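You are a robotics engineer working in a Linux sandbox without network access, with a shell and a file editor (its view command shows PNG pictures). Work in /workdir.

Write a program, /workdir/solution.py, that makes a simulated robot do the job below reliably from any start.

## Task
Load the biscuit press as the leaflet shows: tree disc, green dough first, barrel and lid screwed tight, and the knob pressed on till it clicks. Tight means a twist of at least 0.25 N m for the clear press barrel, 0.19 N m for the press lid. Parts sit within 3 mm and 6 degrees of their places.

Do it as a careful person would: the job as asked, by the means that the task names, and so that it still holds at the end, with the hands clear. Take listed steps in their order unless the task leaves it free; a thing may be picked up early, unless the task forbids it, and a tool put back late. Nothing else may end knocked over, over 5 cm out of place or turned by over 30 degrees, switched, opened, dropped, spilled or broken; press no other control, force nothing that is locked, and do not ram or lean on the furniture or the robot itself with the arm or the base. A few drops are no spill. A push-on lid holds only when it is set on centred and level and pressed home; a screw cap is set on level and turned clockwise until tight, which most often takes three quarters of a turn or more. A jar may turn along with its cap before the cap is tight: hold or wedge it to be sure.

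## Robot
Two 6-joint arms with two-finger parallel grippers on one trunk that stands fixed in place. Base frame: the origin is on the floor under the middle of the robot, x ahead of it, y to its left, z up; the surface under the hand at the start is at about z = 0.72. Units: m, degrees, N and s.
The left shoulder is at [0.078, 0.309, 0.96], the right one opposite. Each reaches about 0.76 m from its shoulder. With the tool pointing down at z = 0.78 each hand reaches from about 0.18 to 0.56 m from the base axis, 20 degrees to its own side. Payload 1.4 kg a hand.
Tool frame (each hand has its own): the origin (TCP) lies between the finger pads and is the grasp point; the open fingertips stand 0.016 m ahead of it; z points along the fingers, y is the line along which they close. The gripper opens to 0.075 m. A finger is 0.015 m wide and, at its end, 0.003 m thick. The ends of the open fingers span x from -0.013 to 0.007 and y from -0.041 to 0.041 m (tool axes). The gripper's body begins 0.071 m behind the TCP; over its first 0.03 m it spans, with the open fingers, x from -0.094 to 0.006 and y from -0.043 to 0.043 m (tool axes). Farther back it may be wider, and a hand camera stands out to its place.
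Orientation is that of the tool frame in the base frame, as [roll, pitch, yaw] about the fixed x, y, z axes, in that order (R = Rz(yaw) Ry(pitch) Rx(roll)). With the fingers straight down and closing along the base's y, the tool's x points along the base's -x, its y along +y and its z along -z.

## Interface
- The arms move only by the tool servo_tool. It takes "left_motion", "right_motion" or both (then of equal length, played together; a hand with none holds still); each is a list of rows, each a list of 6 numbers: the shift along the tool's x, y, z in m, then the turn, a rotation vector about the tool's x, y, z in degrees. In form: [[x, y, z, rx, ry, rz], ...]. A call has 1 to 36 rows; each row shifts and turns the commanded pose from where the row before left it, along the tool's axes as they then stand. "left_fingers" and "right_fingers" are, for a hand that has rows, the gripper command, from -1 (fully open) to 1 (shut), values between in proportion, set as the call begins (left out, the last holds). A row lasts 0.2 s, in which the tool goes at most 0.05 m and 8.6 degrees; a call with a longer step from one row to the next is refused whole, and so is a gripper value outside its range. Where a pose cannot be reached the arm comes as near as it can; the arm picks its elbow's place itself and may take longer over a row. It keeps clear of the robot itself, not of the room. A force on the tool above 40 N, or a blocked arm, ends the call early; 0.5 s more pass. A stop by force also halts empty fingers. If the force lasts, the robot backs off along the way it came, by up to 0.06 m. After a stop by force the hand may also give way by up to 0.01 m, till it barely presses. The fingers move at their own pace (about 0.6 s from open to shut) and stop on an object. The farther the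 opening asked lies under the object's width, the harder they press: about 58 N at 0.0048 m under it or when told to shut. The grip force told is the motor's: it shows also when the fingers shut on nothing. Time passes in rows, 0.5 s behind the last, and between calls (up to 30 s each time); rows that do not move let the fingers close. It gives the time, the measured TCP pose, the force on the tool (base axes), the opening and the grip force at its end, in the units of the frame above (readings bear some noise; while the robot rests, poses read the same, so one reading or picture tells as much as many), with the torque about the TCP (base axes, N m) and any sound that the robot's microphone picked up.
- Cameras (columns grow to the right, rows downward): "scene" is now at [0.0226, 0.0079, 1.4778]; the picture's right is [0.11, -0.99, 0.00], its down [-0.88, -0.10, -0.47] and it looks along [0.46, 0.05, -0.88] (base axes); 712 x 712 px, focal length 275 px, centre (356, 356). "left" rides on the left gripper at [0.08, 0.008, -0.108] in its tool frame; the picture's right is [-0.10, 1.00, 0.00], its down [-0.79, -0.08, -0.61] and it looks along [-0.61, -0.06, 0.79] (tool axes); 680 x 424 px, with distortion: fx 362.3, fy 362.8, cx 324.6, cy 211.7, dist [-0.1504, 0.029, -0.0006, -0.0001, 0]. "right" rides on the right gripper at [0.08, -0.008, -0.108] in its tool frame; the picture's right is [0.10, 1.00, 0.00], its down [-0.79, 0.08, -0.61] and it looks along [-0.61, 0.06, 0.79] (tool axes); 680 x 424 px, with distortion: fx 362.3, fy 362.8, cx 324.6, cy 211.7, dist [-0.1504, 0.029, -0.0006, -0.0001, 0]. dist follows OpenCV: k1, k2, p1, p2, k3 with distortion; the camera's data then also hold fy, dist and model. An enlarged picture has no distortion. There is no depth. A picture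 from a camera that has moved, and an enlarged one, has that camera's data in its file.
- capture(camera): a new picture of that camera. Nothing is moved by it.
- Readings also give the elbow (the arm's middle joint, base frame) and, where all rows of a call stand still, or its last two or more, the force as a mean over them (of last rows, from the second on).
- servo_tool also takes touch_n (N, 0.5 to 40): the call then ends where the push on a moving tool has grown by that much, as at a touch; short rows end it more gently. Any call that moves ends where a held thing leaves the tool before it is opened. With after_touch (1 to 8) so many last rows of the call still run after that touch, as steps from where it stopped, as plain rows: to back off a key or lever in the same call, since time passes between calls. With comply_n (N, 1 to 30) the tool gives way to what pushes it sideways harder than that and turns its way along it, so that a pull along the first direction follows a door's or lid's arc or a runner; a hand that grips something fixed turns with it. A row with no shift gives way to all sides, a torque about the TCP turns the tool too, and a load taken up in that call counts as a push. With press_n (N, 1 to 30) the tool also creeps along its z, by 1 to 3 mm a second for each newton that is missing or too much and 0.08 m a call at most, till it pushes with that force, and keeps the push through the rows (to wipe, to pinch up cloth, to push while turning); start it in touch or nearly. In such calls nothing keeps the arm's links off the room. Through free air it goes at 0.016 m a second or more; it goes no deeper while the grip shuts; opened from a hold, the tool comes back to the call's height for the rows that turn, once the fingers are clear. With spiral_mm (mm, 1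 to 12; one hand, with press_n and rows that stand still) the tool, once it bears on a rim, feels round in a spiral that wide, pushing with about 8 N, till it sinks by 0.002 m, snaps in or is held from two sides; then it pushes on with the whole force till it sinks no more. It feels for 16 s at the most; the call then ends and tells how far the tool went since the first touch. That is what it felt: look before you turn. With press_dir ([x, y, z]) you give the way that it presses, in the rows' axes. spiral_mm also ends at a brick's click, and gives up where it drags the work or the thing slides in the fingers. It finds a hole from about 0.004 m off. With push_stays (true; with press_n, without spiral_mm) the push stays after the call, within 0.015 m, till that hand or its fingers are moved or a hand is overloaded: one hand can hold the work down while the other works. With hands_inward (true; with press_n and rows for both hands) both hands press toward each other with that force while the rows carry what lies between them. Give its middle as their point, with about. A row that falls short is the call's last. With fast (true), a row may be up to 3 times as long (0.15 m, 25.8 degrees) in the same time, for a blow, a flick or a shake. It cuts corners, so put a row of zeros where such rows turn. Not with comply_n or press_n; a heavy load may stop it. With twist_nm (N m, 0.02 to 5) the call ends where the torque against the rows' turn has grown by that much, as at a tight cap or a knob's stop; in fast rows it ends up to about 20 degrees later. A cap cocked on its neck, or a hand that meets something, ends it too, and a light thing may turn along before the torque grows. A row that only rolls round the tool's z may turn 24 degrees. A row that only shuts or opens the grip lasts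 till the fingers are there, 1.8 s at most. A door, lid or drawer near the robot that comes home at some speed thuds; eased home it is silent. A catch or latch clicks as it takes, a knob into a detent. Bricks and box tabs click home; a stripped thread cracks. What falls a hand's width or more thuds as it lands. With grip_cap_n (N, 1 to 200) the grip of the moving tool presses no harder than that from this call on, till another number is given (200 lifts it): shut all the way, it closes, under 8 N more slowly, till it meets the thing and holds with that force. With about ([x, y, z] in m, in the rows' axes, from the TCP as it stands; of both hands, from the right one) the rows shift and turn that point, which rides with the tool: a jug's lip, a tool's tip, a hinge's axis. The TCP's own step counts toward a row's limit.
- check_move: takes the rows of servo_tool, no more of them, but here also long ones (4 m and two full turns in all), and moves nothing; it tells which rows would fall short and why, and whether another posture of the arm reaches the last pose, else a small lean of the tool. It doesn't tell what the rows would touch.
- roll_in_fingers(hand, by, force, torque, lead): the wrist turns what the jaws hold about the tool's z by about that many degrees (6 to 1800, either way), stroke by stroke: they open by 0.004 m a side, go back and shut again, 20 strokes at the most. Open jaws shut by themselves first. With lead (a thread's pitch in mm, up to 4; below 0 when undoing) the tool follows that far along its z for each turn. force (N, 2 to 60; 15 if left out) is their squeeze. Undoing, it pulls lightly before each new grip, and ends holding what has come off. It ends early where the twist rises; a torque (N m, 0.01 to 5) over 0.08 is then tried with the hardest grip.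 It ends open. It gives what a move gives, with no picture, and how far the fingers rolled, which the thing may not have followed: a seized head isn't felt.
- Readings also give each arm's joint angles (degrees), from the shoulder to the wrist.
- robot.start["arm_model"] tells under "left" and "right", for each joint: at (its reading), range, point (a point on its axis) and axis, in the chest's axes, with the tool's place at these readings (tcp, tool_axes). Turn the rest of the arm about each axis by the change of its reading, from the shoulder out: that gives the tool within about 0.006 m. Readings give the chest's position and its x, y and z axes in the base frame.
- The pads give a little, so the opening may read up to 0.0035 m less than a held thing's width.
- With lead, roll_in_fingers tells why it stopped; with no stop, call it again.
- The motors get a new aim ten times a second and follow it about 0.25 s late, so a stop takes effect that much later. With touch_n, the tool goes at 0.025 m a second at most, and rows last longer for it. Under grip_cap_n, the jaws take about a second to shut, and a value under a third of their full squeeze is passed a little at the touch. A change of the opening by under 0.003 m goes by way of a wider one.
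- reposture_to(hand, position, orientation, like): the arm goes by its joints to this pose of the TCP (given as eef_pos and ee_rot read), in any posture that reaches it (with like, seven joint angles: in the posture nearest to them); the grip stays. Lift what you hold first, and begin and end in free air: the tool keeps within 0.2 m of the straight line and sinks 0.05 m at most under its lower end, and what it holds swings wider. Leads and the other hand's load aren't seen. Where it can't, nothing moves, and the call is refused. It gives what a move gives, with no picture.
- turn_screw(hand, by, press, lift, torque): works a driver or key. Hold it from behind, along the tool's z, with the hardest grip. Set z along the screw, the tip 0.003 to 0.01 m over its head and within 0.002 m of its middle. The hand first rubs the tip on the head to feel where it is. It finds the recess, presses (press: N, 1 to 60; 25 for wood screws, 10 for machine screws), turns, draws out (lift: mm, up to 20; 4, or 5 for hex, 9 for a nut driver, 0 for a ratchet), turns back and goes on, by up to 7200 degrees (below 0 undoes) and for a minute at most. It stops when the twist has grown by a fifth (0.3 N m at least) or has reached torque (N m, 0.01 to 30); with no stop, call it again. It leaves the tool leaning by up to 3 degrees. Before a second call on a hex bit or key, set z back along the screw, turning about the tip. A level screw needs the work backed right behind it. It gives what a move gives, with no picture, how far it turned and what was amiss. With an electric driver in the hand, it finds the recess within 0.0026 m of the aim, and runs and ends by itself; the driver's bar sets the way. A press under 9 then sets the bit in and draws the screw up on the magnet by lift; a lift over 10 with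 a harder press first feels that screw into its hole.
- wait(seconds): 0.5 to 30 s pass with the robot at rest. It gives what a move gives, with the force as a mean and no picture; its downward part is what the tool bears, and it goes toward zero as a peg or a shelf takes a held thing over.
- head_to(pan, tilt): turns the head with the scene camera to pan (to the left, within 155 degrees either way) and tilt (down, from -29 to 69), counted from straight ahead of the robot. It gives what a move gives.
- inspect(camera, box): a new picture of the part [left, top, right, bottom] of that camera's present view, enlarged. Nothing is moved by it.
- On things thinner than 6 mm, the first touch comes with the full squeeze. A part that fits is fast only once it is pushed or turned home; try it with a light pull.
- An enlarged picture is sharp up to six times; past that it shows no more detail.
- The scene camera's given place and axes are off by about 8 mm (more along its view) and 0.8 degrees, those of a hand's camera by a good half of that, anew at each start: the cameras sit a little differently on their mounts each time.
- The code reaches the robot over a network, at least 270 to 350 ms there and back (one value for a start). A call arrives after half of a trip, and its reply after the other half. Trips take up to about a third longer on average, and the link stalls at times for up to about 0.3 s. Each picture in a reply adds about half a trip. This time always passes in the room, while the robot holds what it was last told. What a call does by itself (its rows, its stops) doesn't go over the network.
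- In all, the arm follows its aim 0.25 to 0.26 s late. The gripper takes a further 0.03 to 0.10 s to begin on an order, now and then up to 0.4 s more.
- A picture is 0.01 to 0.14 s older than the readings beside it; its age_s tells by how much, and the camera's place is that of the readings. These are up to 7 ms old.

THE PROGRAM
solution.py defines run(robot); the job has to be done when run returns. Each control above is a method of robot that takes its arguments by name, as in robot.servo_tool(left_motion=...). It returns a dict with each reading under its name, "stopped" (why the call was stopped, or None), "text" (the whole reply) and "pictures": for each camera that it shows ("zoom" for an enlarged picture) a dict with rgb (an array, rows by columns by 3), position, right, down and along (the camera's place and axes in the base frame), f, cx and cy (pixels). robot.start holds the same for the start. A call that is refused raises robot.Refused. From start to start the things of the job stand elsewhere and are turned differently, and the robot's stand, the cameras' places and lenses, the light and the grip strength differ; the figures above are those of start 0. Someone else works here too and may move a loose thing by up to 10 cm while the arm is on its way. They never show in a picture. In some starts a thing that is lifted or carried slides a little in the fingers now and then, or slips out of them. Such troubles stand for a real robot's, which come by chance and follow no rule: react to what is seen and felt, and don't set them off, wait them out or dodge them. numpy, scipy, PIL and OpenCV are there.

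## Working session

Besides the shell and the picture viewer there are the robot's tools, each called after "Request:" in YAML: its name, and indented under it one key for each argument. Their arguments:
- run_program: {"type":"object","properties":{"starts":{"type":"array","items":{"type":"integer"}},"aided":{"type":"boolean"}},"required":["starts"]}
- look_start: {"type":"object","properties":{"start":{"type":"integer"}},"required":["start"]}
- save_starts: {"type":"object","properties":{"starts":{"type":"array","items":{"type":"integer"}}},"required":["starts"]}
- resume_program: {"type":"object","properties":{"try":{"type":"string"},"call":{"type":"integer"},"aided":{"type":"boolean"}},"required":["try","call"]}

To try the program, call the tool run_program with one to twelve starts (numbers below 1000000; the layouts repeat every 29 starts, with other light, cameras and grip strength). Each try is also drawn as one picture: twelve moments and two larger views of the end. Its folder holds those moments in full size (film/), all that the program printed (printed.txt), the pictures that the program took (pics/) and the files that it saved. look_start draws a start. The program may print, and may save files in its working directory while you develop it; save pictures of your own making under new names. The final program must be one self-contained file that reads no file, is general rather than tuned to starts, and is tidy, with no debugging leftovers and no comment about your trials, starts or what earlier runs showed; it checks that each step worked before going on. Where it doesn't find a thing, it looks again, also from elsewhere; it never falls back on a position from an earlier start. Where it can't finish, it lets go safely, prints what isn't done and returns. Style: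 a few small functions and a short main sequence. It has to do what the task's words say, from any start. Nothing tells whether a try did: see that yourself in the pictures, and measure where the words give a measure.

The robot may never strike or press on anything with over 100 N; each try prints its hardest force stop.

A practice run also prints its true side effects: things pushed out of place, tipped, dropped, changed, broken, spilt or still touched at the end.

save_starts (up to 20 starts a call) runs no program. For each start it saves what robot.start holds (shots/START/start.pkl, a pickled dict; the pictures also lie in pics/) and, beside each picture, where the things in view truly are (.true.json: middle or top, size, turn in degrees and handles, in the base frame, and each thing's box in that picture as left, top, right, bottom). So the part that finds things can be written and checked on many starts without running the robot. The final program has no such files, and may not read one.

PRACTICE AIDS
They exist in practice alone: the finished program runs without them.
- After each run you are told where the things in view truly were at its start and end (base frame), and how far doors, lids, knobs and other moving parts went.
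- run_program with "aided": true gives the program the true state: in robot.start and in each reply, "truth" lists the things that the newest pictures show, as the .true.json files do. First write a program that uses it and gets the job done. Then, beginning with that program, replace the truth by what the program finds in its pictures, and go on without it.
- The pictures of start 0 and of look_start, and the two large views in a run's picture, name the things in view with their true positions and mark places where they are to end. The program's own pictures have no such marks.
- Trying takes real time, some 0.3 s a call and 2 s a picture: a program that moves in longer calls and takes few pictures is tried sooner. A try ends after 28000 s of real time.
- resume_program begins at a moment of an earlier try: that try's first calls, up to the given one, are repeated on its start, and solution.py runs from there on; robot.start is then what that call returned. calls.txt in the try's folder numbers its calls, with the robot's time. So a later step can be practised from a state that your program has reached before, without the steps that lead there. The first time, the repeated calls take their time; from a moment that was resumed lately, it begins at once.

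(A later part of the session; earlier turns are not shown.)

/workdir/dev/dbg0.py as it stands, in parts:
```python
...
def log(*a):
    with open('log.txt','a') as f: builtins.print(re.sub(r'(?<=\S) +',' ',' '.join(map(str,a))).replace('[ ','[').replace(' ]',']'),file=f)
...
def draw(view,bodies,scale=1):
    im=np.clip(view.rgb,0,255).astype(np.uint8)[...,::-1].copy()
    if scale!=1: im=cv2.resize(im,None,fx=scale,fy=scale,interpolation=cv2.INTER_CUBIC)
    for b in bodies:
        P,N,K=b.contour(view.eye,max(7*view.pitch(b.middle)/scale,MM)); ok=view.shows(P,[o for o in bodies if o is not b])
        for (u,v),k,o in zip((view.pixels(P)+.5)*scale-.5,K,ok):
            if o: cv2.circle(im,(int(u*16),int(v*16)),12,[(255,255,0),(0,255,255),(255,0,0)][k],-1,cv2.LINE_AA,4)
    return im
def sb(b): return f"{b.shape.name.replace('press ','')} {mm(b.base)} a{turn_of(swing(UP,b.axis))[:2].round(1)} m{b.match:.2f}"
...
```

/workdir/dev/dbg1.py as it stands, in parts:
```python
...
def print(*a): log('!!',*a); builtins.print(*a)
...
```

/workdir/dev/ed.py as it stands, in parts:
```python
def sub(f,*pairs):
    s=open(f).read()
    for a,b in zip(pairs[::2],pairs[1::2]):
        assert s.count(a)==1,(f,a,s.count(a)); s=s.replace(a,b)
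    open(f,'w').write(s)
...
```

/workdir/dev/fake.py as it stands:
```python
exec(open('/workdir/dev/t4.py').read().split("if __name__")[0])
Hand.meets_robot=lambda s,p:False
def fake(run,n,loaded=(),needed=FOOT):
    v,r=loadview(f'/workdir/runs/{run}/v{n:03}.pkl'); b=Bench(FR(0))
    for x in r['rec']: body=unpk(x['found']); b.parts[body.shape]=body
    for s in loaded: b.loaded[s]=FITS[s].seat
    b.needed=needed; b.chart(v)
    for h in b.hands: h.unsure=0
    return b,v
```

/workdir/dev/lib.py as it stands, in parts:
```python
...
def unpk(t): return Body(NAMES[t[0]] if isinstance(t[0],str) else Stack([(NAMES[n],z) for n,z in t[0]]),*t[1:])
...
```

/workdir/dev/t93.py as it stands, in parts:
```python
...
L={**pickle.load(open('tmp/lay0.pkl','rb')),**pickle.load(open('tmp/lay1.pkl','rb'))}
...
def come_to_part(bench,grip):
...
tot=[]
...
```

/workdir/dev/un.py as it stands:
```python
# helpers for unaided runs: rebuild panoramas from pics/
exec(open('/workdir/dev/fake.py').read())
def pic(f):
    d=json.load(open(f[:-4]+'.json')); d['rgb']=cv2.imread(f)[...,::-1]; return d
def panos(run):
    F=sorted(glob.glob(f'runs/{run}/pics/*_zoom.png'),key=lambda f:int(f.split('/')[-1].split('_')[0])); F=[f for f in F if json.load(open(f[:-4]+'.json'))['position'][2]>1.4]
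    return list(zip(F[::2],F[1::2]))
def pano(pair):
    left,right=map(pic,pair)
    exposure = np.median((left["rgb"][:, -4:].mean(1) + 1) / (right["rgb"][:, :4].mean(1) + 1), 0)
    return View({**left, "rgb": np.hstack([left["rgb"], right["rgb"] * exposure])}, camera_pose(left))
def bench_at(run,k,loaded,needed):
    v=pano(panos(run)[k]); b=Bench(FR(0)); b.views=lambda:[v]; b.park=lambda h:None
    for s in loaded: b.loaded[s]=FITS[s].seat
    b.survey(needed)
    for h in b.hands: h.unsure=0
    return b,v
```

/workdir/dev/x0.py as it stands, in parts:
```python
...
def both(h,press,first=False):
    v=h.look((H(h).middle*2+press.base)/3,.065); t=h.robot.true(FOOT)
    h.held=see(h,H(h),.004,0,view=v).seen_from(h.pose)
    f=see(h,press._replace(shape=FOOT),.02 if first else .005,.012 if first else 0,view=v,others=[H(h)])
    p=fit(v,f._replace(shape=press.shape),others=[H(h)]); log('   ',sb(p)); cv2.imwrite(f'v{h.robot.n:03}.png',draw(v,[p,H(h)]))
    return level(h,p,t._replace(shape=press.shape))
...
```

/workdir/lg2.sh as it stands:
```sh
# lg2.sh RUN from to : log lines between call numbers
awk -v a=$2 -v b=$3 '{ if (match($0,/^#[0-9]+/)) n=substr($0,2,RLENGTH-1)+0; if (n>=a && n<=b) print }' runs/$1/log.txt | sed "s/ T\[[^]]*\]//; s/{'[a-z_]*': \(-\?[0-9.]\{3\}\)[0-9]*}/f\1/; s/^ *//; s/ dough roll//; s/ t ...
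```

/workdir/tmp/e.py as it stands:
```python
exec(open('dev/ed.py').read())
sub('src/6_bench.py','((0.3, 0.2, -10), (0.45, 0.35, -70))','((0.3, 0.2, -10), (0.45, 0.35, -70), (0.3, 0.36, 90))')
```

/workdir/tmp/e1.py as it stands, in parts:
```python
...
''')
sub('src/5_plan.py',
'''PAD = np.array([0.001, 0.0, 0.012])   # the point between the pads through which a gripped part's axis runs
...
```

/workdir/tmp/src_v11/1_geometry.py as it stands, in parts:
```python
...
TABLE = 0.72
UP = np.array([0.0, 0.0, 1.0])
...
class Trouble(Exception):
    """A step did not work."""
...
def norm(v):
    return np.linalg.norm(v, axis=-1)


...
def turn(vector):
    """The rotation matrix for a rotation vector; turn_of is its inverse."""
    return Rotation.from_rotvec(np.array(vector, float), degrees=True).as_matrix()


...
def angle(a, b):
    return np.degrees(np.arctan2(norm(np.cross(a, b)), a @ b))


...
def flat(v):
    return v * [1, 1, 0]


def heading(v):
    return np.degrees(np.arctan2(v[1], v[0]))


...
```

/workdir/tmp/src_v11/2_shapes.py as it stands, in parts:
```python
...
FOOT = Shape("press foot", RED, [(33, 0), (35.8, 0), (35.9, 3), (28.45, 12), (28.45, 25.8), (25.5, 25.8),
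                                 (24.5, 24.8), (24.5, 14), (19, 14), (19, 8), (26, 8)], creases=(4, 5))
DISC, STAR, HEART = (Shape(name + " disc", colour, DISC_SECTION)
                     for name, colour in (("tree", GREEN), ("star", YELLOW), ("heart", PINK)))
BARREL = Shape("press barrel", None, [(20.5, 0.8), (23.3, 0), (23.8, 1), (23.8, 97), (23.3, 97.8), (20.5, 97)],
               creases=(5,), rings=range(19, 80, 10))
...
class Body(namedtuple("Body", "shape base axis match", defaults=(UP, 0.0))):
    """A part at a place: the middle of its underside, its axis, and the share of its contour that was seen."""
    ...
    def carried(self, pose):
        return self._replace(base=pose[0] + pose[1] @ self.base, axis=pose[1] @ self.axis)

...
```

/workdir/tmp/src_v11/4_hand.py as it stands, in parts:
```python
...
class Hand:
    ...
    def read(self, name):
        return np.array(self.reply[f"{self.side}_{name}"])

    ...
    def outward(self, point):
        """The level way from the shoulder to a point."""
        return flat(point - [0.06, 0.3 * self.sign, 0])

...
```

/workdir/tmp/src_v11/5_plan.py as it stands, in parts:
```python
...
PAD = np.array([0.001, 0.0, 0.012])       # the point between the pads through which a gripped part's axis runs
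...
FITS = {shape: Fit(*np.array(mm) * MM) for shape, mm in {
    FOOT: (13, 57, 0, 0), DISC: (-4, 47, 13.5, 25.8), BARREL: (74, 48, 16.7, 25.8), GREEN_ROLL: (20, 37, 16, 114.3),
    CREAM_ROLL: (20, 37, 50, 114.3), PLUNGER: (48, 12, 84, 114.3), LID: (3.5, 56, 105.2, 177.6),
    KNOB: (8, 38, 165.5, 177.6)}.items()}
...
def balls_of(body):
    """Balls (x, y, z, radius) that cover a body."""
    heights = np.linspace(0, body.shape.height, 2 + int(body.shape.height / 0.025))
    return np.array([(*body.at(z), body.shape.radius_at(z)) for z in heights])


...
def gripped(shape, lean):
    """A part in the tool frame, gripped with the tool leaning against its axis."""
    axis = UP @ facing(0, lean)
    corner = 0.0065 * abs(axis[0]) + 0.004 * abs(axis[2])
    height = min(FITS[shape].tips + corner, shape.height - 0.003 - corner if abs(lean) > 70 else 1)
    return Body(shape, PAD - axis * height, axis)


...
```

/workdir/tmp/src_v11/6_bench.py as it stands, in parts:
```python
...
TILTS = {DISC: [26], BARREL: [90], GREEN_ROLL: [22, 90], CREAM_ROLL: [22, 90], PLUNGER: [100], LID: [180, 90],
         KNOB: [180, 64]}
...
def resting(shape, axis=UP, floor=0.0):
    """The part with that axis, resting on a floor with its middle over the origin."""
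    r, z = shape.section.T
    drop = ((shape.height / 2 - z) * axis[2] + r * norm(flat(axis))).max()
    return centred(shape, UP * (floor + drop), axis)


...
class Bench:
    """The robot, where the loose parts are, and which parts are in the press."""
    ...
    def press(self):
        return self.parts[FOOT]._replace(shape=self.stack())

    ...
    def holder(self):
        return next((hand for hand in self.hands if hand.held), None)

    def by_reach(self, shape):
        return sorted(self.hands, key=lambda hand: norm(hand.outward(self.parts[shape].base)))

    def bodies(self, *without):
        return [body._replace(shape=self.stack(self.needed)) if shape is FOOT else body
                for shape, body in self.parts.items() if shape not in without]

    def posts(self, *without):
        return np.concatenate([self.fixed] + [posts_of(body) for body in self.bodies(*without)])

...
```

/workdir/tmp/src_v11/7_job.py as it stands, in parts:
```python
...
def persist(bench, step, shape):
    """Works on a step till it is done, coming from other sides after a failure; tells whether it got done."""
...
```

Request:
run_program:
  starts: [48,49,51,53,57,77,78,79,80,82,86,113]
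  aided: true

```text
start 48: the program ran to its end; ended at 836 s after 569 calls; force stops 0; side effects: none; picture: runs/064_start48/film.png
truly, at the start (base frame, m): biscuit press foot middle [0.299, -0.124, 0.733], turned -28.0 degrees; tree disc middle [0.295, 0.175, 0.741], turned -86.0 degrees; green dough roll middle [0.439, 0.11, 0.737], turned 32.0 degrees; cream dough roll middle [0.386, 0.019, 0.737], turned 58.0 degrees; press plunger middle [0.447, -0.212, 0.767], turned -93.0 degrees; clear press barrel middle [0.576, 0.061, 0.769], turned 166.0 degrees; press lid middle [0.494, -0.102, 0.728], turned -165.0 degrees; plunger knob middle [0.465, 0.015, 0.733], turned -75.0 degrees; heart disc middle [0.289, 0.255, 0.741], turned -86.0 degrees; dough board middle [0.51, 0.26, 0.724], turned 0.0 degrees; disc holder middle [0.295, 0.175, 0.73], turned 4.0 degrees; star disc middle [0.3, 0.096, 0.741], turned -86.0 degrees
truly, at the end (base frame, m): biscuit press foot middle [0.369, -0.092, 0.733], turned 165.0 degrees; tree disc middle [0.369, -0.092, 0.735], turned -165.0 degrees; green dough roll middle [0.369, -0.091, 0.754], turned -44.0 degrees; cream dough roll middle [0.37, -0.093, 0.788], turned -1.0 degrees; press plunger middle [0.369, -0.092, 0.852], turned -124.0 degrees; clear press barrel middle [0.369, -0.092, 0.786], turned 177.0 degrees; press lid middle [0.369, -0.092, 0.834], turned -43.0 degrees; plunger knob middle [0.369, -0.092, 0.899], turned -14.0 degrees; heart disc middle [0.289, 0.255, 0.741], turned -86.0 degrees; dough board middle [0.51, 0.26, 0.724], turned 0.0 degrees; disc holder middle [0.295, 0.175, 0.73], turned 4.0 degrees; icing pen pack middle [0.4, -0.89, 0.75], turned -95.0 degrees
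done

start 49: the program ran to its end; ended at 824 s after 607 calls; force stops 0; side effects: none; picture: runs/064_start49/film.png
truly, at the start (base frame, m): biscuit press foot middle [0.398, 0.0, 0.733], turned -148.0 degrees; tree disc middle [0.404, 0.221, 0.741], turned -121.0 degrees; green dough roll middle [0.531, 0.367, 0.737], turned -162.0 degrees; cream dough roll middle [0.612, 0.187, 0.745], turned 43.0 degrees; press plunger middle [0.413, -0.102, 0.767], turned 154.0 degrees; clear press barrel middle [0.633, 0.104, 0.769], turned -134.0 degrees; press lid middle [0.53, -0.051, 0.728], turned -103.0 degrees; plunger knob middle [0.606, -0.125, 0.733], turned -86.0 degrees; heart disc middle [0.445, 0.29, 0.741], turned -121.0 degrees; disc holder middle [0.404, 0.221, 0.73], turned -31.0 degrees; star disc middle [0.363, 0.152, 0.741], turned -121.0 degrees; dough board middle [0.618, 0.262, 0.724], turned -3.0 degrees
truly, at the end (base frame, m): biscuit press foot middle [0.298, -0.014, 0.733], turned 127.0 degrees; tree disc middle [0.299, -0.014, 0.735], turned 43.0 degrees; green dough roll middle [0.298, -0.013, 0.754], turned 56.0 degrees; cream dough roll middle [0.298, -0.014, 0.788], turned -82.0 degrees; press plunger middle [0.299, -0.013, 0.852], turned 153.0 degrees; clear press barrel middle [0.298, -0.014, 0.786], turned -77.0 degrees; press lid middle [0.298, -0.014, 0.834], turned 70.0 degrees; plunger knob middle [0.299, -0.013, 0.899], turned -16.0 degrees; heart disc middle [0.445, 0.29, 0.741], turned -121.0 degrees; disc holder middle [0.404, 0.221, 0.73], turned -31.0 degrees; star disc middle [0.363, 0.152, 0.741], turned -121.0 degrees
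done

start 51: the program ran to its end; ended at 806 s after 561 calls; force stops 0; side effects: none; picture: runs/064_start51/film.png
truly, at the start (base frame, m): biscuit press foot middle [0.294, 0.037, 0.733], turned 172.0 degrees; tree disc middle [0.459, 0.164, 0.741], turned -90.0 degrees; green dough roll middle [0.324, 0.152, 0.737], turned 92.0 degrees; cream dough roll middle [0.556, 0.017, 0.737], turned -50.0 degrees; press plunger middle [0.638, 0.015, 0.767], turned 125.0 degrees; clear press barrel middle [0.538, -0.194, 0.769], turned -35.0 degrees; press lid middle [0.434, 0.006, 0.728], turned -94.0 degrees; plunger knob middle [0.625, -0.207, 0.733], turned -151.0 degrees; heart disc middle [0.46, 0.244, 0.741], turned -90.0 degrees; disc holder middle [0.459, 0.164, 0.73], turned 0.0 degrees; star disc middle [0.458, 0.084, 0.741], turned -90.0 degrees; dough board middle [0.56, 0.21, 0.724], turned 0.0 degrees
truly, at the end (base frame, m): biscuit press foot middle [0.384, -0.154, 0.733], turned 19.0 degrees; tree disc middle [0.385, -0.155, 0.735], turned 179.0 degrees; green dough roll middle [0.384, -0.153, 0.754], turned 38.0 degrees; cream dough roll middle [0.383, -0.152, 0.788], turned -69.0 degrees; press plunger middle [0.384, -0.154, 0.852], turned 24.0 degrees; clear press barrel middle [0.384, -0.154, 0.786], turned 55.0 degrees; press lid middle [0.384, -0.154, 0.834], turned 46.0 degrees; plunger knob middle [0.384, -0.154, 0.899], turned -91.0 degrees; heart disc middle [0.458, 0.243, 0.741], turned -90.0 degrees; disc holder middle [0.458, 0.163, 0.73], turned 0.0 degrees
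done

start 53: the program ran to its end; ended at 1158 s after 814 calls; force stops 0; side effects: none; picture: runs/064_start53/film.png
truly, at the start (base frame, m): biscuit press foot middle [0.375, -0.031, 0.733], turned 142.0 degrees; tree disc middle [0.334, 0.455, 0.741], turned -74.0 degrees; green dough roll middle [0.472, 0.242, 0.737], turned 2.0 degrees; cream dough roll middle [0.286, 0.208, 0.737], turned 67.0 degrees; press plunger middle [0.655, -0.016, 0.767], turned 21.0 degrees; clear press barrel middle [0.384, 0.218, 0.769], turned -142.0 degrees; press lid middle [0.485, 0.132, 0.728], turned 93.0 degrees; plunger knob middle [0.499, -0.021, 0.733], turned 70.0 degrees; heart disc middle [0.312, 0.532, 0.741], turned -74.0 degrees; disc holder middle [0.334, 0.455, 0.73], turned 16.0 degrees; star disc middle [0.356, 0.378, 0.741], turned -74.0 degrees; dough board middle [0.51, 0.41, 0.724], turned 0.0 degrees
truly, at the end (base frame, m): biscuit press foot middle [0.366, -0.038, 0.733], turned 38.0 degrees; tree disc middle [0.367, -0.038, 0.735], turned 37.0 degrees; green dough roll middle [0.367, -0.037, 0.754], turned -96.0 degrees; cream dough roll middle [0.368, -0.039, 0.788], turned -19.0 degrees; press plunger middle [0.366, -0.038, 0.852], turned 9.0 degrees; clear press barrel middle [0.366, -0.038, 0.786], turned 9.0 degrees; press lid middle [0.366, -0.038, 0.834], turned -171.0 degrees; plunger knob middle [0.366, -0.038, 0.899], turned 70.0 degrees; heart disc middle [0.312, 0.532, 0.741], turned -74.0 degrees; disc holder middle [0.334, 0.455, 0.73], turned 16.0 degrees; star disc middle [0.352, 0.368, 0.741], turned 60.0 degrees; dough board middle [0.511, 0.41, 0.724], turned 0.0 degrees; icing pen pack middle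 [0.4, -0.74, 0.75], turned -95.0 degrees; sprinkle tin middle [0.31, -0.78, 0.753], turned -90.0 degrees; ginger star pack middle [0.495, -0.745, 0.753], turned -86.0 degrees; red pizza box inner wall middle [0.41, -0.856, 0.741], turned to -0.0 degrees (shut 90.0, open 0.0)
truly, parts that move: red pizza box inner wall turns from 90 (shut) to 0 (open) degrees: -0 at the start, -0 to -0 on the way, -0 at the end
stopped in row 14 (left hand): the held thing left the tool; the commanded pose is now the measured one
there is no room to grip the press barrel
there is no room to grip the press barrel
the press barrel is the other way round
stopped in row 6 (left hand): the held thing left the tool; the commanded pose is now the measured one
the press barrel is the other way round
done

start 57: the program ran to its end; ended at 753 s after 551 calls; force stops 0; side effects: none; picture: runs/064_start57/film.png
truly, at the start (base frame, m): biscuit press foot middle [0.502, -0.113, 0.733], turned -125.0 degrees; tree disc middle [0.431, 0.19, 0.741], turned -95.0 degrees; green dough roll middle [0.502, 0.038, 0.737], turned -19.0 degrees; cream dough roll middle [0.592, 0.25, 0.745], turned 31.0 degrees; press plunger middle [0.409, -0.106, 0.767], turned -139.0 degrees; clear press barrel middle [0.614, -0.035, 0.769], turned 133.0 degrees; press lid middle [0.334, -0.224, 0.728], turned -48.0 degrees; plunger knob middle [0.549, -0.21, 0.733], turned 42.0 degrees; heart disc middle [0.438, 0.269, 0.741], turned -95.0 degrees; disc holder middle [0.431, 0.19, 0.73], turned -5.0 degrees; star disc middle [0.424, 0.11, 0.741], turned -95.0 degrees; dough board middle [0.6, 0.193, 0.724], turned 29.0 degrees
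truly, at the end (base frame, m): biscuit press foot middle [0.313, -0.026, 0.733], turned 173.0 degrees; tree disc middle [0.313, -0.025, 0.735], turned -165.0 degrees; green dough roll middle [0.314, -0.024, 0.754], turned -110.0 degrees; cream dough roll middle [0.312, -0.024, 0.788], turned -96.0 degrees; press plunger middle [0.313, -0.025, 0.852], turned -139.0 degrees; clear press barrel middle [0.313, -0.026, 0.786], turned -66.0 degrees; press lid middle [0.313, -0.026, 0.834], turned 139.0 degrees; plunger knob middle [0.313, -0.025, 0.899], turned 106.0 degrees; heart disc middle [0.437, 0.269, 0.741], turned -95.0 degrees; disc holder middle [0.43, 0.19, 0.73], turned -5.0 degrees
done

start 77: the program ran to its end; ended at 828 s after 568 calls; force stops 0; side effects: none; picture: runs/064_start77/film.png
truly, at the start (base frame, m): biscuit press foot middle [0.299, -0.124, 0.733], turned -28.0 degrees; tree disc middle [0.295, 0.175, 0.741], turned -86.0 degrees; green dough roll middle [0.439, 0.11, 0.737], turned 32.0 degrees; cream dough roll middle [0.386, 0.019, 0.737], turned 58.0 degrees; press plunger middle [0.447, -0.212, 0.767], turned -93.0 degrees; clear press barrel middle [0.576, 0.061, 0.769], turned 166.0 degrees; press lid middle [0.494, -0.102, 0.728], turned -165.0 degrees; plunger knob middle [0.465, 0.015, 0.733], turned -75.0 degrees; heart disc middle [0.289, 0.255, 0.741], turned -86.0 degrees; dough board middle [0.51, 0.26, 0.724], turned 0.0 degrees; disc holder middle [0.295, 0.175, 0.73], turned 4.0 degrees; star disc middle [0.3, 0.096, 0.741], turned -86.0 degrees
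truly, at the end (base frame, m): biscuit press foot middle [0.369, -0.079, 0.733], turned -169.0 degrees; tree disc middle [0.368, -0.079, 0.735], turned -180.0 degrees; green dough roll middle [0.37, -0.078, 0.754], turned -41.0 degrees; cream dough roll middle [0.368, -0.081, 0.788], turned 7.0 degrees; press plunger middle [0.369, -0.079, 0.852], turned -106.0 degrees; clear press barrel middle [0.369, -0.079, 0.786], turned -88.0 degrees; press lid middle [0.369, -0.079, 0.834], turned -34.0 degrees; plunger knob middle [0.369, -0.079, 0.899], turned -16.0 degrees; heart disc middle [0.289, 0.255, 0.741], turned -86.0 degrees; dough board middle [0.51, 0.26, 0.724], turned 0.0 degrees; disc holder middle [0.295, 0.175, 0.73], turned 4.0 degrees; icing pen pack middle [0.4, -0.89, 0.75], turned -95.0 degrees
done

start 78: the program ran to its end; ended at 771 s after 576 calls; force stops 0; side effects: none; picture: runs/064_start78/film.png
truly, at the start (base frame, m): biscuit press foot middle [0.398, 0.0, 0.733], turned -148.0 degrees; tree disc middle [0.404, 0.221, 0.741], turned -121.0 degrees; green dough roll middle [0.531, 0.367, 0.737], turned -162.0 degrees; cream dough roll middle [0.612, 0.187, 0.745], turned 43.0 degrees; press plunger middle [0.413, -0.102, 0.767], turned 154.0 degrees; clear press barrel middle [0.633, 0.104, 0.769], turned -134.0 degrees; press lid middle [0.53, -0.051, 0.728], turned -103.0 degrees; plunger knob middle [0.606, -0.125, 0.733], turned -86.0 degrees; star disc middle [0.363, 0.152, 0.741], turned -121.0 degrees; disc holder middle [0.404, 0.221, 0.73], turned -31.0 degrees; heart disc middle [0.445, 0.29, 0.741], turned -121.0 degrees; dough board middle [0.618, 0.262, 0.724], turned -3.0 degrees
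truly, at the end (base frame, m): biscuit press foot middle [0.366, 0.031, 0.733], turned 102.0 degrees; tree disc middle [0.366, 0.032, 0.735], turned 55.0 degrees; green dough roll middle [0.366, 0.031, 0.754], turned 89.0 degrees; cream dough roll middle [0.364, 0.03, 0.788], turned -65.0 degrees; press plunger middle [0.366, 0.032, 0.852], turned 120.0 degrees; clear press barrel middle [0.366, 0.031, 0.786], turned -79.0 degrees; press lid middle [0.366, 0.031, 0.834], turned 52.0 degrees; plunger knob middle [0.366, 0.032, 0.899], turned -35.0 degrees; heart disc middle [0.445, 0.29, 0.741], turned -121.0 degrees; disc holder middle [0.404, 0.221, 0.73], turned -31.0 degrees; star disc middle [0.363, 0.152, 0.741], turned -121.0 degrees
done

start 79: the program ran to its end; ended at 783 s after 557 calls; force stops 0; side effects: none; picture: runs/064_start79/film.png
truly, at the start (base frame, m): biscuit press foot middle [0.262, -0.303, 0.733], turned -80.0 degrees; tree disc middle [0.378, 0.005, 0.741], turned -64.0 degrees; green dough roll middle [0.535, 0.104, 0.745], turned -11.0 degrees; cream dough roll middle [0.542, -0.217, 0.737], turned 169.0 degrees; press plunger middle [0.572, -0.355, 0.767], turned 43.0 degrees; clear press barrel middle [0.568, -0.028, 0.769], turned 11.0 degrees; press lid middle [0.375, -0.198, 0.728], turned 31.0 degrees; plunger knob middle [0.382, -0.359, 0.733], turned -143.0 degrees; star disc middle [0.412, -0.067, 0.741], turned -64.0 degrees; heart disc middle [0.343, 0.077, 0.741], turned -64.0 degrees; dough board middle [0.557, 0.114, 0.724], turned 1.0 degrees; disc holder middle [0.378, 0.005, 0.73], turned 26.0 degrees
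truly, at the end (base frame, m): biscuit press foot middle [0.309, -0.135, 0.733], turned -113.0 degrees; tree disc middle [0.308, -0.134, 0.735], turned 148.0 degrees; green dough roll middle [0.31, -0.135, 0.754], turned -116.0 degrees; cream dough roll middle [0.307, -0.135, 0.788], turned 176.0 degrees; press plunger middle [0.309, -0.135, 0.852], turned 60.0 degrees; clear press barrel middle [0.309, -0.135, 0.786], turned 77.0 degrees; press lid middle [0.309, -0.135, 0.834], turned -148.0 degrees; plunger knob middle [0.309, -0.135, 0.899], turned -48.0 degrees
done

start 80: the program ran to its end; ended at 395 s after 247 calls; force stops 0; side effects: none; picture: runs/064_start80/film.png
truly, at the start (base frame, m): biscuit press foot middle [0.294, 0.037, 0.733], turned 172.0 degrees; tree disc middle [0.459, 0.164, 0.741], turned -90.0 degrees; green dough roll middle [0.324, 0.152, 0.737], turned 92.0 degrees; cream dough roll middle [0.556, 0.017, 0.737], turned -50.0 degrees; press plunger middle [0.638, 0.015, 0.767], turned 125.0 degrees; clear press barrel middle [0.538, -0.194, 0.769], turned -35.0 degrees; press lid middle [0.434, 0.006, 0.728], turned -94.0 degrees; plunger knob middle [0.625, -0.207, 0.733], turned -151.0 degrees; heart disc middle [0.46, 0.244, 0.741], turned -90.0 degrees; disc holder middle [0.459, 0.164, 0.73], turned 0.0 degrees; star disc middle [0.458, 0.084, 0.741], turned -90.0 degrees; dough board middle [0.56, 0.21, 0.724], turned 0.0 degrees
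truly, at the end (base frame, m): biscuit press foot middle [0.344, -0.048, 0.733], turned 147.0 degrees; tree disc middle [0.344, -0.047, 0.735], turned -130.0 degrees; green dough roll middle [0.324, 0.152, 0.737], turned 92.0 degrees; cream dough roll middle [0.38, 0.296, 0.737], turned 61.0 degrees; press plunger middle [0.406, 0.391, 0.767], turned -110.0 degrees; clear press barrel middle [0.597, -0.024, 0.744], turned -84.0 degrees; press lid middle [0.43, -0.189, 0.728], turned -166.0 degrees; plunger knob middle [0.397, -0.347, 0.733], turned 162.0 degrees; heart disc middle [0.458, 0.243, 0.741], turned -91.0 degrees; disc holder middle [0.458, 0.163, 0.73], turned -1.0 degrees
stopped in row 11 (right hand): the held thing left the tool; the commanded pose is now the measured one
the press barrel is the other way round
there is no room to grip the press barrel
there is no room to grip the press barrel
there is no room to grip the press barrel
there is no room to grip the press barrel
there is no room to grip the press barrel
there is no room to grip the press barrel
there is no room to grip the press barrel
there is no room to grip the press barrel
there is no room to grip the press barrel
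there is no room to grip the press barrel
not done: load press barrel, tighten press barrel, load green dough roll, load cream dough roll, load press plunger, load press lid, tighten press lid, load plunger knob

start 82: the program ran to its end; ended at 878 s after 599 calls; force stops 0; side effects: none; picture: runs/064_start82/film.png
truly, at the start (base frame, m): biscuit press foot middle [0.375, -0.031, 0.733], turned 142.0 degrees; tree disc middle [0.334, 0.455, 0.741], turned -74.0 degrees; green dough roll middle [0.472, 0.242, 0.737], turned 2.0 degrees; cream dough roll middle [0.286, 0.208, 0.737], turned 67.0 degrees; press plunger middle [0.655, -0.016, 0.767], turned 21.0 degrees; clear press barrel middle [0.384, 0.218, 0.769], turned -142.0 degrees; press lid middle [0.485, 0.132, 0.728], turned 93.0 degrees; plunger knob middle [0.499, -0.021, 0.733], turned 70.0 degrees; heart disc middle [0.312, 0.532, 0.741], turned -74.0 degrees; disc holder middle [0.334, 0.455, 0.73], turned 16.0 degrees; star disc middle [0.356, 0.378, 0.741], turned -74.0 degrees; dough board middle [0.51, 0.41, 0.724], turned 0.0 degrees
truly, at the end (base frame, m): biscuit press foot middle [0.322, -0.031, 0.733], turned -10.0 degrees; tree disc middle [0.323, -0.032, 0.735], turned -19.0 degrees; green dough roll middle [0.322, -0.031, 0.754], turned -107.0 degrees; cream dough roll middle [0.324, -0.031, 0.788], turned 14.0 degrees; press plunger middle [0.323, -0.03, 0.852], turned 11.0 degrees; clear press barrel middle [0.322, -0.031, 0.786], turned -166.0 degrees; press lid middle [0.322, -0.031, 0.834], turned 169.0 degrees; plunger knob middle [0.323, -0.03, 0.899], turned 100.0 degrees; heart disc middle [0.311, 0.532, 0.741], turned -74.0 degrees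; disc holder middle [0.333, 0.455, 0.73], turned 16.0 degrees; star disc middle [0.355, 0.378, 0.741], turned -74.0 degrees; icing pen pack middle [0.4, -0.74, 0.75], turned -95.0 degrees; dough board middle [0.51, 0.41, 0.724], turned 0.0 degrees; sprinkle tin middle [0.31, -0.78, 0.753], turned -90.0 degrees; ginger star pack middle [0.495, -0.745, 0.753], turned -86.0 degrees; red pizza box inner wall middle [0.41, -0.856, 0.741], turned to -0.0 degrees (shut 90.0, open 0.0)
truly, parts that move: red pizza box inner wall turns from 90 (shut) to 0 (open) degrees: -0 at the start, -0 to -0 on the way, -0 at the end
a pose is out of reach
done

start 86: the program ran to its end; ended at 818 s after 564 calls; force stops 0; side effects: none; picture: runs/064_start86/film.png
truly, at the start (base frame, m): biscuit press foot middle [0.502, -0.113, 0.733], turned -125.0 degrees; tree disc middle [0.431, 0.19, 0.741], turned -95.0 degrees; green dough roll middle [0.502, 0.038, 0.737], turned -19.0 degrees; cream dough roll middle [0.592, 0.25, 0.745], turned 31.0 degrees; press plunger middle [0.409, -0.106, 0.767], turned -139.0 degrees; clear press barrel middle [0.614, -0.035, 0.769], turned 133.0 degrees; press lid middle [0.334, -0.224, 0.728], turned -48.0 degrees; plunger knob middle [0.549, -0.21, 0.733], turned 42.0 degrees; heart disc middle [0.438, 0.269, 0.741], turned -95.0 degrees; disc holder middle [0.431, 0.19, 0.73], turned -5.0 degrees; star disc middle [0.424, 0.11, 0.741], turned -95.0 degrees; dough board middle [0.6, 0.193, 0.724], turned 29.0 degrees
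truly, at the end (base frame, m): biscuit press foot middle [0.306, -0.022, 0.733], turned 175.0 degrees; tree disc middle [0.306, -0.023, 0.735], turned -162.0 degrees; green dough roll middle [0.308, -0.021, 0.754], turned -110.0 degrees; cream dough roll middle [0.308, -0.021, 0.788], turned -85.0 degrees; press plunger middle [0.307, -0.022, 0.852], turned -151.0 degrees; clear press barrel middle [0.306, -0.022, 0.786], turned -60.0 degrees; press lid middle [0.306, -0.022, 0.834], turned 126.0 degrees; plunger knob middle [0.307, -0.022, 0.899], turned 106.0 degrees; heart disc middle [0.436, 0.269, 0.741], turned -95.0 degrees; disc holder middle [0.429, 0.19, 0.73], turned -5.0 degrees
stopped in row 10 (right hand): the held thing left the tool; the commanded pose is now the measured one
done

start 113: the program ran to its end; ended at 815 s after 588 calls; force stops 0; side effects: none; picture: runs/064_start113/film.png
truly, at the start (base frame, m): biscuit press foot middle [0.568, -0.238, 0.733], turned -92.0 degrees; tree disc middle [0.297, 0.123, 0.741], turned -99.0 degrees; green dough roll middle [0.523, 0.201, 0.745], turned -63.0 degrees; cream dough roll middle [0.614, 0.133, 0.741], turned 58.0 degrees; press plunger middle [0.563, -0.02, 0.767], turned 42.0 degrees; clear press barrel middle [0.292, -0.169, 0.769], turned -97.0 degrees; press lid middle [0.415, 0.058, 0.728], turned 9.0 degrees; plunger knob middle [0.476, -0.185, 0.733], turned -165.0 degrees; star disc middle [0.284, 0.044, 0.741], turned -99.0 degrees; disc holder middle [0.297, 0.123, 0.73], turned -9.0 degrees; heart disc middle [0.31, 0.202, 0.741], turned -99.0 degrees; dough board middle [0.549, 0.206, 0.724], turned 7.0 degrees
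truly, at the end (base frame, m): biscuit press foot middle [0.358, -0.078, 0.733], turned -106.0 degrees; tree disc middle [0.359, -0.078, 0.735], turned -171.0 degrees; green dough roll middle [0.357, -0.08, 0.754], turned -161.0 degrees; cream dough roll middle [0.358, -0.077, 0.788], turned -49.0 degrees; press plunger middle [0.358, -0.078, 0.852], turned 17.0 degrees; clear press barrel middle [0.358, -0.078, 0.786], turned -22.0 degrees; press lid middle [0.358, -0.078, 0.834], turned 101.0 degrees; plunger knob middle [0.358, -0.078, 0.899], turned -114.0 degrees; heart disc middle [0.31, 0.202, 0.741], turned -99.0 degrees
the press lid is not where it was
done
```

```bash
cd /workdir && python3 dev/sm.py 064 | grep -A12 -E "start(53|80|82|86)" | cut -c1-420; grep -E "survey|GRIP|== |!!" runs/064_start80/log.txt | cut -c1-150 | sed -n 12,60p; cat dev/sv.py
```

```text
064_start53 | tre l15 x2 z12.7(0.6,-1.9,t0.3,m0.98) | bar l15 <62:stopped in row 14 (left hand): the held thing left the tool; the commanded po> 
   !!@62 the held thing left the tool; the commanded pose is now the measured o | bar 
   !!@72 !! there is no room to grip the barrel | bar 
   !!@83 !! there is no room to grip the barrel | bar l75down | bar l55down | bar 
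   !!@151 !! the barrel is the other way round | bar l135down | bar l55down <200:stopped in row 6 (left hand): the held thing left the tool; the commanded pos> 
   !!@200 the held thing left the tool; the commanded pose is now the measured o | bar l60down | bar 
   !!@242 !! the barrel is the other way round | bar r135down | bar r55down | bar r15 x3 z20.7 | T z20.4 z20.6 z19.1 z17.6 z16.3 [45 46] z16.2 | gre l15 x4 z16. | cre l15 x3 z50. | plu r50down | plu r15 x4 z85.3 | lid l15 x8 z109.7 | T z109.9 z109.4 z107.8 z106.6 [31] z104.9 [45 52] z105.1 | kno r15 x5 z165.5 
   !!@814 !! done real 1749 cpu 141
064_start57 | foo r15down | tre l15 x2 z13. | bar r40down | bar r15 x3 z21. | T z20.6 z20.9 z19.4 z17.9 z16.3 [53 39] z16.4 | gre l15 x3 z16. | cre l20 x3 z50. | plu r15 x3 z85.3 | lid r15 x9 z109.3 | T z109.9 z109.8 z108.4 z106.9 [30] z105.3 [44 49] z105.2 | kno r15 x3 z165.3 
   !!@551 !! done real 1253 cpu 83
064_start77 | foo r15down | tre l20 x2 z12.9(0.7,-1.8,t0.1,m0.98) | bar r45down | bar r15 x3 z20.9 | T z20.6 z20.8 z19.3 z17.9 z16.3 [49 44] z16.4 | gre l20 x5 z16. | cre r15 x3 z50. | plu r15 x4 z85.2 | lid r15 x9 z109.7 | T z110. z109.6 z108.3 z106.6 [35] z105.2 [57 49] z105.3 | kno r20 x4 z165.8 
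   !!@568 !! done real 1347 cpu 103
064_start78 | foo l25down | tre l15 x2 z13.2 | bar l35down | bar l15 x6 z21. | T z20.8 z20.9 z19.5 z18. z16.5 [49 40] z16.3 | gre l15 x3 z16. | cre l25 x3 z50. | plu r15 x9 z85.1 | lid r20 x7 z109.7 | T z109.9 z109.6 z108.1 z106.6 z105.1 [47 46] z105. | kno r30 x5 z165.4(0.6,1.3,t0.6,m0.96) 
--
064_start80 | foo r15down | tre l20 x2 z13.1 | bar r15 <81:stopped in row 11 (right hand): the held thing left the tool; the commanded p> 
   !!@81 the held thing left the tool; the commanded pose is now the measured o | bar 
   !!@98 !! the barrel is the other way round | plu l55down | cre l45down | lid r0down | kno r30down 
   !!@217 !! there is no room to grip the barrel 
   !!@217 load barrel, tighten barrel, load green, load cream, load plunger, loa real 602 cpu 99
064_start82 | foo r15down | tre l15 x2 z13.1 | bar l15 x3 z20.7 | T z20.7 z20.8 z19.4 z17.9 z16.4 [51 34] z16.3 [64 62] z16.4 | gre l15 x3 z16. | cre l15 x3 z50. | plu 
   !!@315 !! a pose is out of reach | plu r55down | plu r15 x4 z85.3 | lid l15 x8 z109.7 | T z109.9 z109.7 z108.2 z106.9 [31] z105.3 [49 61] z105. | kno r15 x3 z165.4 
   !!@599 !! done real 1371 cpu 97
064_start86 | foo r15down | tre l15 x2 z13.1 | bar r40down | bar r10 <116:stopped in row 10 (right hand): the held thing left the tool; the commanded p> 
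   !!@116 the held thing left the tool; the commanded pose is now the measured o | bar r15 x3 z20.9 | T z20.7 z20.9 z19.4 z17.8 z16.5 [55 43] z16.3 | gre l15 x3 z16. | cre l20 x3 z50. | plu r15 x4 z85.3 | lid r15 x7 z109.8 | T z109.8 z109.8 z108.3 z106.7 [28] z105.2 [42 54] z105.3 | kno r15 x4 z165.6 
   !!@564 !! done real 1345 cpu 104
064_start113 | foo r15down | tre l15 x3 z13.2 | bar r5 x3 z20.9 | T z20.6 z20.9 z19.4 z18. z16.4 [51 53] z16.3 | gre l15 x3 z16. | cre l65down | cre l15 x3 z50. | plu r30 x4 z85. | lid 
   !!@382 !! the lid is not where it was | lid l20 x7 z109.3 | T z109.9 z109.8 z108.4 z106.8 [34] z105.4 [51 62] z105.4 | kno r15 x4 z165.6 
   !!@588 !! done real 1348 cpu 122
   survey@68 barrel158 green148 cream149 plunger152 lid144 knob117 star148 heart149 foot128
   GRIP r 15 s58
== fetch press barrel
   GRIP r 15 s58
== put_in 
!! stopped in row 11 (right hand): the held thing left the tool; the commanded pose is now the measured one
   survey@87 green148 cream149 plunger152 lid143 knob141 star148 heart149 foot129 barrel138
   GRIP l 0 s-441
   GRIP l 40 s-64
   GRIP r 60 s14
== fetch press barrel
   GRIP r 60 s15
!! the press barrel is the other way round
   survey@104 green148 cream150 plunger151 lid143 knob141 star148 heart148 foot128 barrel139
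   GRIP l 0 s-inf
   GRIP l 65 s-inf
   GRIP r 65 s-inf
   GRIP l 65 s-inf
   GRIP r 65 s-inf
   GRIP l 125 s-70
   GRIP r 125 s-50
   GRIP l 55 s38
   GRIP r 55 s38
== fetch press plunger
   GRIP l 55 s36
== set_down 
   survey@132 green148 cream148 lid143 knob141 star148 heart148 foot126 barrel148 plunger152
   GRIP l 0 s-inf
   GRIP l 65 s-inf
   GRIP r 65 s-inf
   GRIP l 65 s-inf
   GRIP r 65 s-inf
   GRIP l 125 s-51
   GRIP r 125 s-52
   GRIP l 45 s45
   GRIP r 30 s-58
== fetch cream dough roll
   GRIP l 45 s45
== set_down 
   survey@161 green147 lid143 knob141 star148 heart149 foot127 barrel146 plunger153 cream156
   GRIP l 0 s-inf
   GRIP l 65 s-inf
   GRIP r 65 s-inf
   GRIP l 65 s-inf
   GRIP r 65 s-inf
   GRIP l 125 s-54
   GRIP r 125 s-50
   GRIP l 15 s52
   GRIP r 5 s52
# sv.py RUNDIR n n n ... : montage of saved views with found bodies
exec(open('/workdir/dev/lib.py').read())
d=glob.glob('/workdir/runs/'+sys.argv[1])[0]; ims=[]
for n in sys.argv[2:]:
    if not n.isdigit(): d=glob.glob('/workdir/runs/'+n)[0]; continue
    v,r=loadview(f'{d}/v{int(n):03}.pkl'); last={}
    for x in r['rec']: last[str(x['found'][0])]=unpk(x['found'])
    im=draw(v,list(last.values())); im=cv2.resize(im,(680,424)) if im.shape[:2]!=(424,680) else im
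    cv2.putText(im,n,(5,20),0,.7,(0,0,255),2); ims.append(im)
if len(ims)%2 and len(ims)>1: ims.append(ims[0]*0)
cv2.imwrite('/workdir/tmp/m.png',np.vstack([np.hstack(ims[i:i+2]) for i in range(0,len(ims),2)]))
```

```bash
cd /workdir && grep survey runs/064_start80/log.txt | tail -1; python3 - <<'E'
exec(open('/workdir/dev/un.py').read())
import re
n=int(re.findall(r'survey@(\d+)',open('runs/064_start80/log.txt').read())[-1])
b,v=fake('064_start80',n,[DISC],BARREL); print(sb(b.parts[BARREL]),b.parts[BARREL].axis); print(b.fixed[3:15,:2].T)
cv2.imwrite('tmp/m.png',draw(v,[b.parts[BARREL]]))
E
sh lg2.sh 064_start80 69 100 | head -50
```

```text
   survey@247 green148 star148 heart149 foot128 barrel145 plunger152 cream155 lid146 knob133
barrel [535.6 -19.4 744.6] a[-10.1  89.9] m1.45 [ 0.9937  0.1118 -0.0082]
[[ 0.75  0.75  0.75  0.75  0.76  0.76  0.77  0.77  0.77  0.78  0.78  0.79]
 [-0.03 -0.01  0.14  0.15  0.    0.16 -0.11 -0.1  -0.09 -0.12 -0.08 -0.19]]
#71 r [493.3 -197.6 879.2] F[-4 -1 0] w74.9 g0 f-1.0 
see@72 barrel [524.8 -195.7 723.1] a[-0.2 -0.8] m0.77 d [3.7 -7.3 -2.9]
see@72 barrel [524.8 -195.7 723.1] a[-0.2 -0.8] m0.77 d [0. -0. -0.]
drift [-4.7 -4.6 6.] -> [-3.6 -11.2 2.6] offs [0. 0. 0. 4.3 -0.4 0.1]
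GRIP r 15 s58
#75 r [537.6 -189.6 863.2] F[-6 -1 -1] w74.9 g0 
see@76 barrel [521.6 -192.5 722.4] a[-0. -0.3] m0.85 d [-0.6 2.4 -0.2]
#78 r [537.1 -189. 816.9] F[2 0 0] w74.9 g0 
#79 r [536.7 -189.8 815.6] F[1 -1 2] w46.5 g56 f1.0 |barrel [538, -196, 769] y-35.0 t0
== put_in 
#81 r [536.1 -188. 998.5] F[-5 -2 -2] w0.0 g43 stopped in row 11 (right hand): the held thing left the tool; the commanded pose is now the measured one |plunger [638, 16,
!! stopped in row 11 (right hand): the held thing left the tool; the commanded pose is now the measured one
#82 r [538.3 -188. 997.5] F[2 0 2] w14.9 g0 f0.6 
#84 r [325. -521.2 966.1] F[2 -3 1] w74.6 g0 f-1.0 
survey@87 green148 cream149 plunger152 lid143 knob141 star148 heart149 foot129 barrel138
GRIP l 0 s-441
GRIP l 40 s-64
GRIP r 60 s14
== fetch press barrel
#90 r [560.9 -37. 863.5] F[-3 -2 0] w74.6 g0 f-1.0 
#92 r [562.3 -31.9 833.1] F[-1 0 1] w74.6 g0 
see@93 barrel [628.1 -18. 746.8] a[4.5 -89.] m0.75 d [-1.5 5.4 0.9]
see@93 barrel [628.1 -18. 746.8] a[4.5 -89.] m0.75 d [0. 0. -0.]
drift [-3.9 -11.1 2.6] -> [-5.5 -5.7 3.5] offs [0. 0. 0. 4.3 -0.4 0.1]
GRIP r 60 s15
#96 r [560.6 -25.1 854.9] F[3 1 -2] w74.6 g0 
#98 r [554.8 -22.6 813.1] F[0 -1 1] w74.6 g0 
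see@99 barrel [628.1 -19.1 746.7] a[4.4 -89.] m0.71 d [-0.1 -1.1 -0.2]
!! the press barrel is the other way round
```

View /workdir/tmp/m.png

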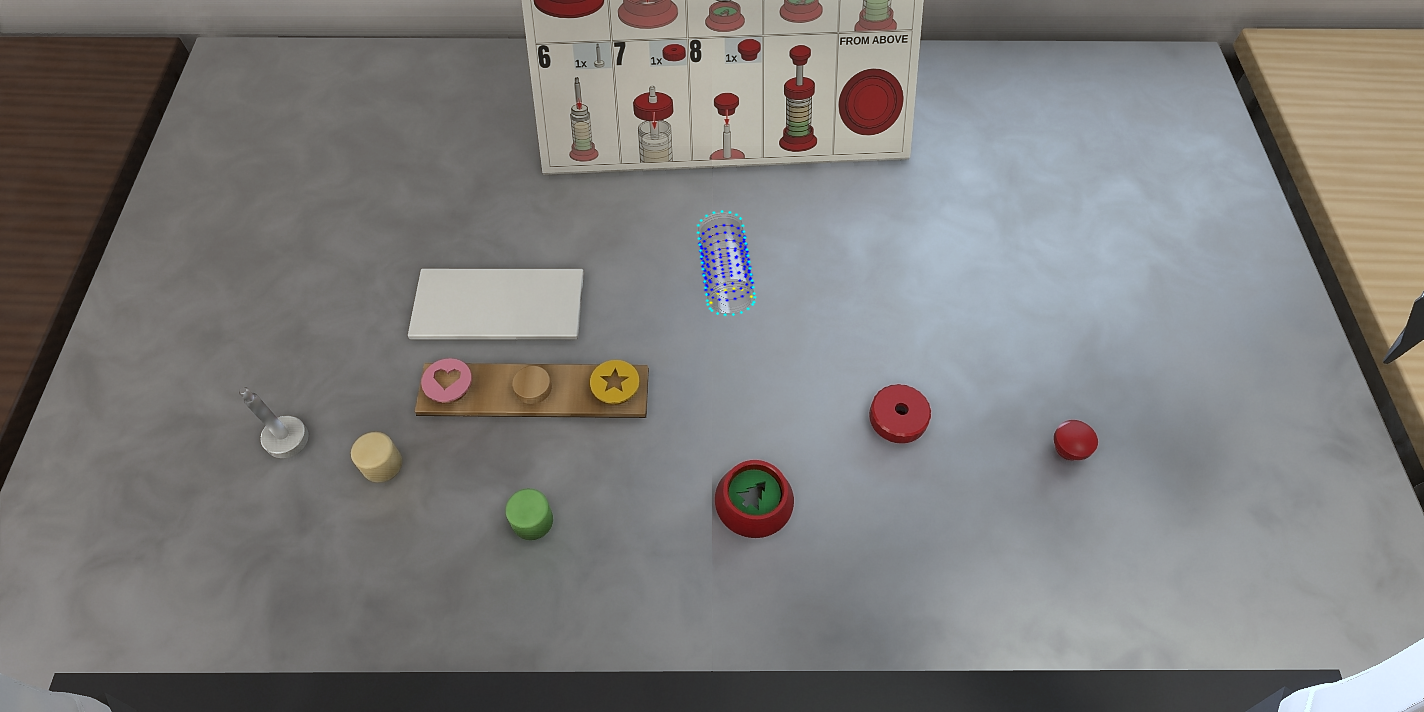

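```bash
cd /workdir && cat > dev/t100.py <<'E'
# offline: planning after a fall on all layouts. args: part, k0, kstep, reps, sigma
src=open('/workdir/dev/t93.py').read(); A=sys.argv[:]; sys.argv=sys.argv[:1]; exec(src.split('tot=[]')[0])
_fetch=fetch
def fetch(bench,grip,goals):
    global o,flip; s=goals[0].shape
    if flip and s is BARREL and not 60<angle(grip.held.axis,grip.hand.mount[0]-grip.held.middle+UP*.0)<120:
        come_to_part(bench,grip); flip=False; bench.parts[s]=bench.parts[s].reversed; o+=' !'; raise Trouble('')
    _fetch(bench,grip,goals)
S=NAMES[A[1]]; tot=[]
for k in sorted(L)[int(A[2])::int(A[3])]:
    for rep in range(int(A[4])):
        rng=np.random.default_rng([k,rep]); b=Bench(FR(0)); b.parts={NAMES[p[0]]:unpk(p) for p in L[k]['parts']}; b.fixed,b.room=L[k]['fixed'],L[k]['room']
        DR={h:np.zeros(3) for h in ('left','right')}; MOVE=[]; TILT={}; flip=False; o=''
        persist(b,set_out,FOOT)
        for s in list(FITS)[1:list(FITS).index(S)]: b.loaded[s]=FITS[s].seat; del b.parts[s]
        for h in b.hands: h.unsure=0
        b.needed=S; posts=b.posts(S); r2=np.random.default_rng([k,rep,5])
        while True:
            w=r2.random()**.4; p=flat(b.parts[S].base*w+b.press.base*(1-w)+r2.normal(0,float(A[5]),3))+UP*TABLE
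            body=resting(S,turn(UP*r2.uniform(0,360))@turn([0,TILTS[S][-1],0])@UP).carried((p,np.eye(3))); B=balls_of(body)
            if (norm(B[:,None,:2]-posts[:,:2])-posts[:,3]-B[:,3:]).min()>0 and p[0]>.24 and not ((b.fixed[3:,0]<p[0])&(abs(b.fixed[3:,1]-p[1])<.05)).any(): break
        flip=S is BARREL and r2.random()<.5
        b.parts[S]=body.reversed if flip else body; o=''
        try: ok=persist(b,load,S)
        except Trouble: ok=False
        tot.append((ok,o.count('_')))
        if not ok: h=b.by_reach(S)[0] if S in b.parts else b.hands[0]; print(k,rep,o[:100],f'FAIL{(p[:2]*100).round()} y{heading(body.axis):.0f} d{norm(h.outward(p)):.2f} rel{angle(flat(body.axis),h.outward(p)):.0f} press{norm(p-b.press.base):.2f} leaf{norm(b.fixed[3:,:2]-p[:2]).min():.2f}',flush=True)
print(np.sum(tot,0),len(tot))
E
cat > both.sh <<'E'
# both.sh script part args : two halves in parallel
s=$1; p=$2; shift; shift
OMP_NUM_THREADS=1 python3 $s $p 0 2 "$@" > tmp/l0.txt 2>&1 & OMP_NUM_THREADS=1 python3 $s $p 1 2 "$@" > tmp/l1.txt 2>&1; wait; cat tmp/l0.txt tmp/l1.txt
E
time sh both.sh dev/t100.py barrel 3 0.08
```

```text
Traceback (most recent call last):
  File "/workdir/dev/t100.py", line 2, in <module>
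    src=open('/workdir/dev/t93.py').read(); A=sys.argv[:]; sys.argv=sys.argv[:1]; exec(src.split('tot=[]')[0])
                                              ^^^
NameError: name 'sys' is not defined. Did you forget to import 'sys'?
Traceback (most recent call last):
  File "/workdir/dev/t100.py", line 2, in <module>
    src=open('/workdir/dev/t93.py').read(); A=sys.argv[:]; sys.argv=sys.argv[:1]; exec(src.split('tot=[]')[0])
                                              ^^^
NameError: name 'sys' is not defined. Did you forget to import 'sys'?
real	0m0.044s
user	0m0.049s
sys	0m0.021s
```

```bash
cd /workdir && sed -i '2i import sys' dev/t100.py && time sh both.sh dev/t100.py barrel 3 0.08
```

```text
[45 87] 45
21 1  greL20_ # # # FAIL[66.  2.] y-24 d0.66 rel2 press0.26 leaf0.13
[41 69] 42
real	5m36.847s
user	9m17.923s
sys	0m3.713s
```

```bash
cd /workdir && python3 - <<'E'
exec(open('dev/ed.py').read())
sub('src/5_plan.py','''    """A part in the tool frame, gripped with the tool leaning against its axis."""''',
'''    """A part in the tool frame, gripped with the tool leaning against its axis; the barrel, by its nearer end."""''',
'''    return Body(shape, PAD - axis * height, axis)
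''','''    if shape is BARREL and abs(lean) > 90:
        height = shape.height - height
    return Body(shape, PAD - axis * height, axis)
''')
sub('src/6_bench.py','''        return [body._replace(shape=self.stack(self.needed)) if shape is FOOT else body
''','''        """The things on the table. Unless a hand holds it, the needed part may be in the press already."""
        stack = self.stack() if self.holder and self.holder.held.shape is self.needed else self.stack(self.needed)
        return [body._replace(shape=stack) if shape is FOOT else body
''')
E
time sh both.sh dev/t100.py barrel 3 0.08
```

```text
[45 81] 45
21 1  greL20_ # # # FAIL[66.  2.] y-24 d0.66 rel2 press0.26 leaf0.13
[41 66] 42
real	5m58.477s
user	10m4.971s
sys	0m3.756s
```

```bash
cd /workdir && time sh both.sh dev/t100.py knob 3 0.08
```

```text
10 1  # # # FAIL[ 33. -13.] y31 d0.32 rel1 press0.07 leaf0.29
10 2  # # # FAIL[ 56. -15.] y170 d0.52 rel153 press0.19 leaf0.06
16 2  # # # FAIL[39.  4.] y131 d0.42 rel169 press0.07 leaf0.35
18 0  # # # FAIL[50. -3.] y171 d0.52 rel139 press0.13 leaf0.19
[41 21] 45
1 2  # # # FAIL[32. -5.] y139 d0.36 rel96 press0.06 leaf0.46
19 1  # # # FAIL[41. -3.] y-26 d0.45 rel63 press0.06 leaf0.24
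27 1  # # # FAIL[38. -7.] y-118 d0.39 rel154 press0.06 leaf0.28
27 2  # # # FAIL[39. -3.] y122 d0.43 rel84 press0.07 leaf0.27
[38 21] 42
real	2m43.473s
user	5m8.211s
sys	0m2.161s
```

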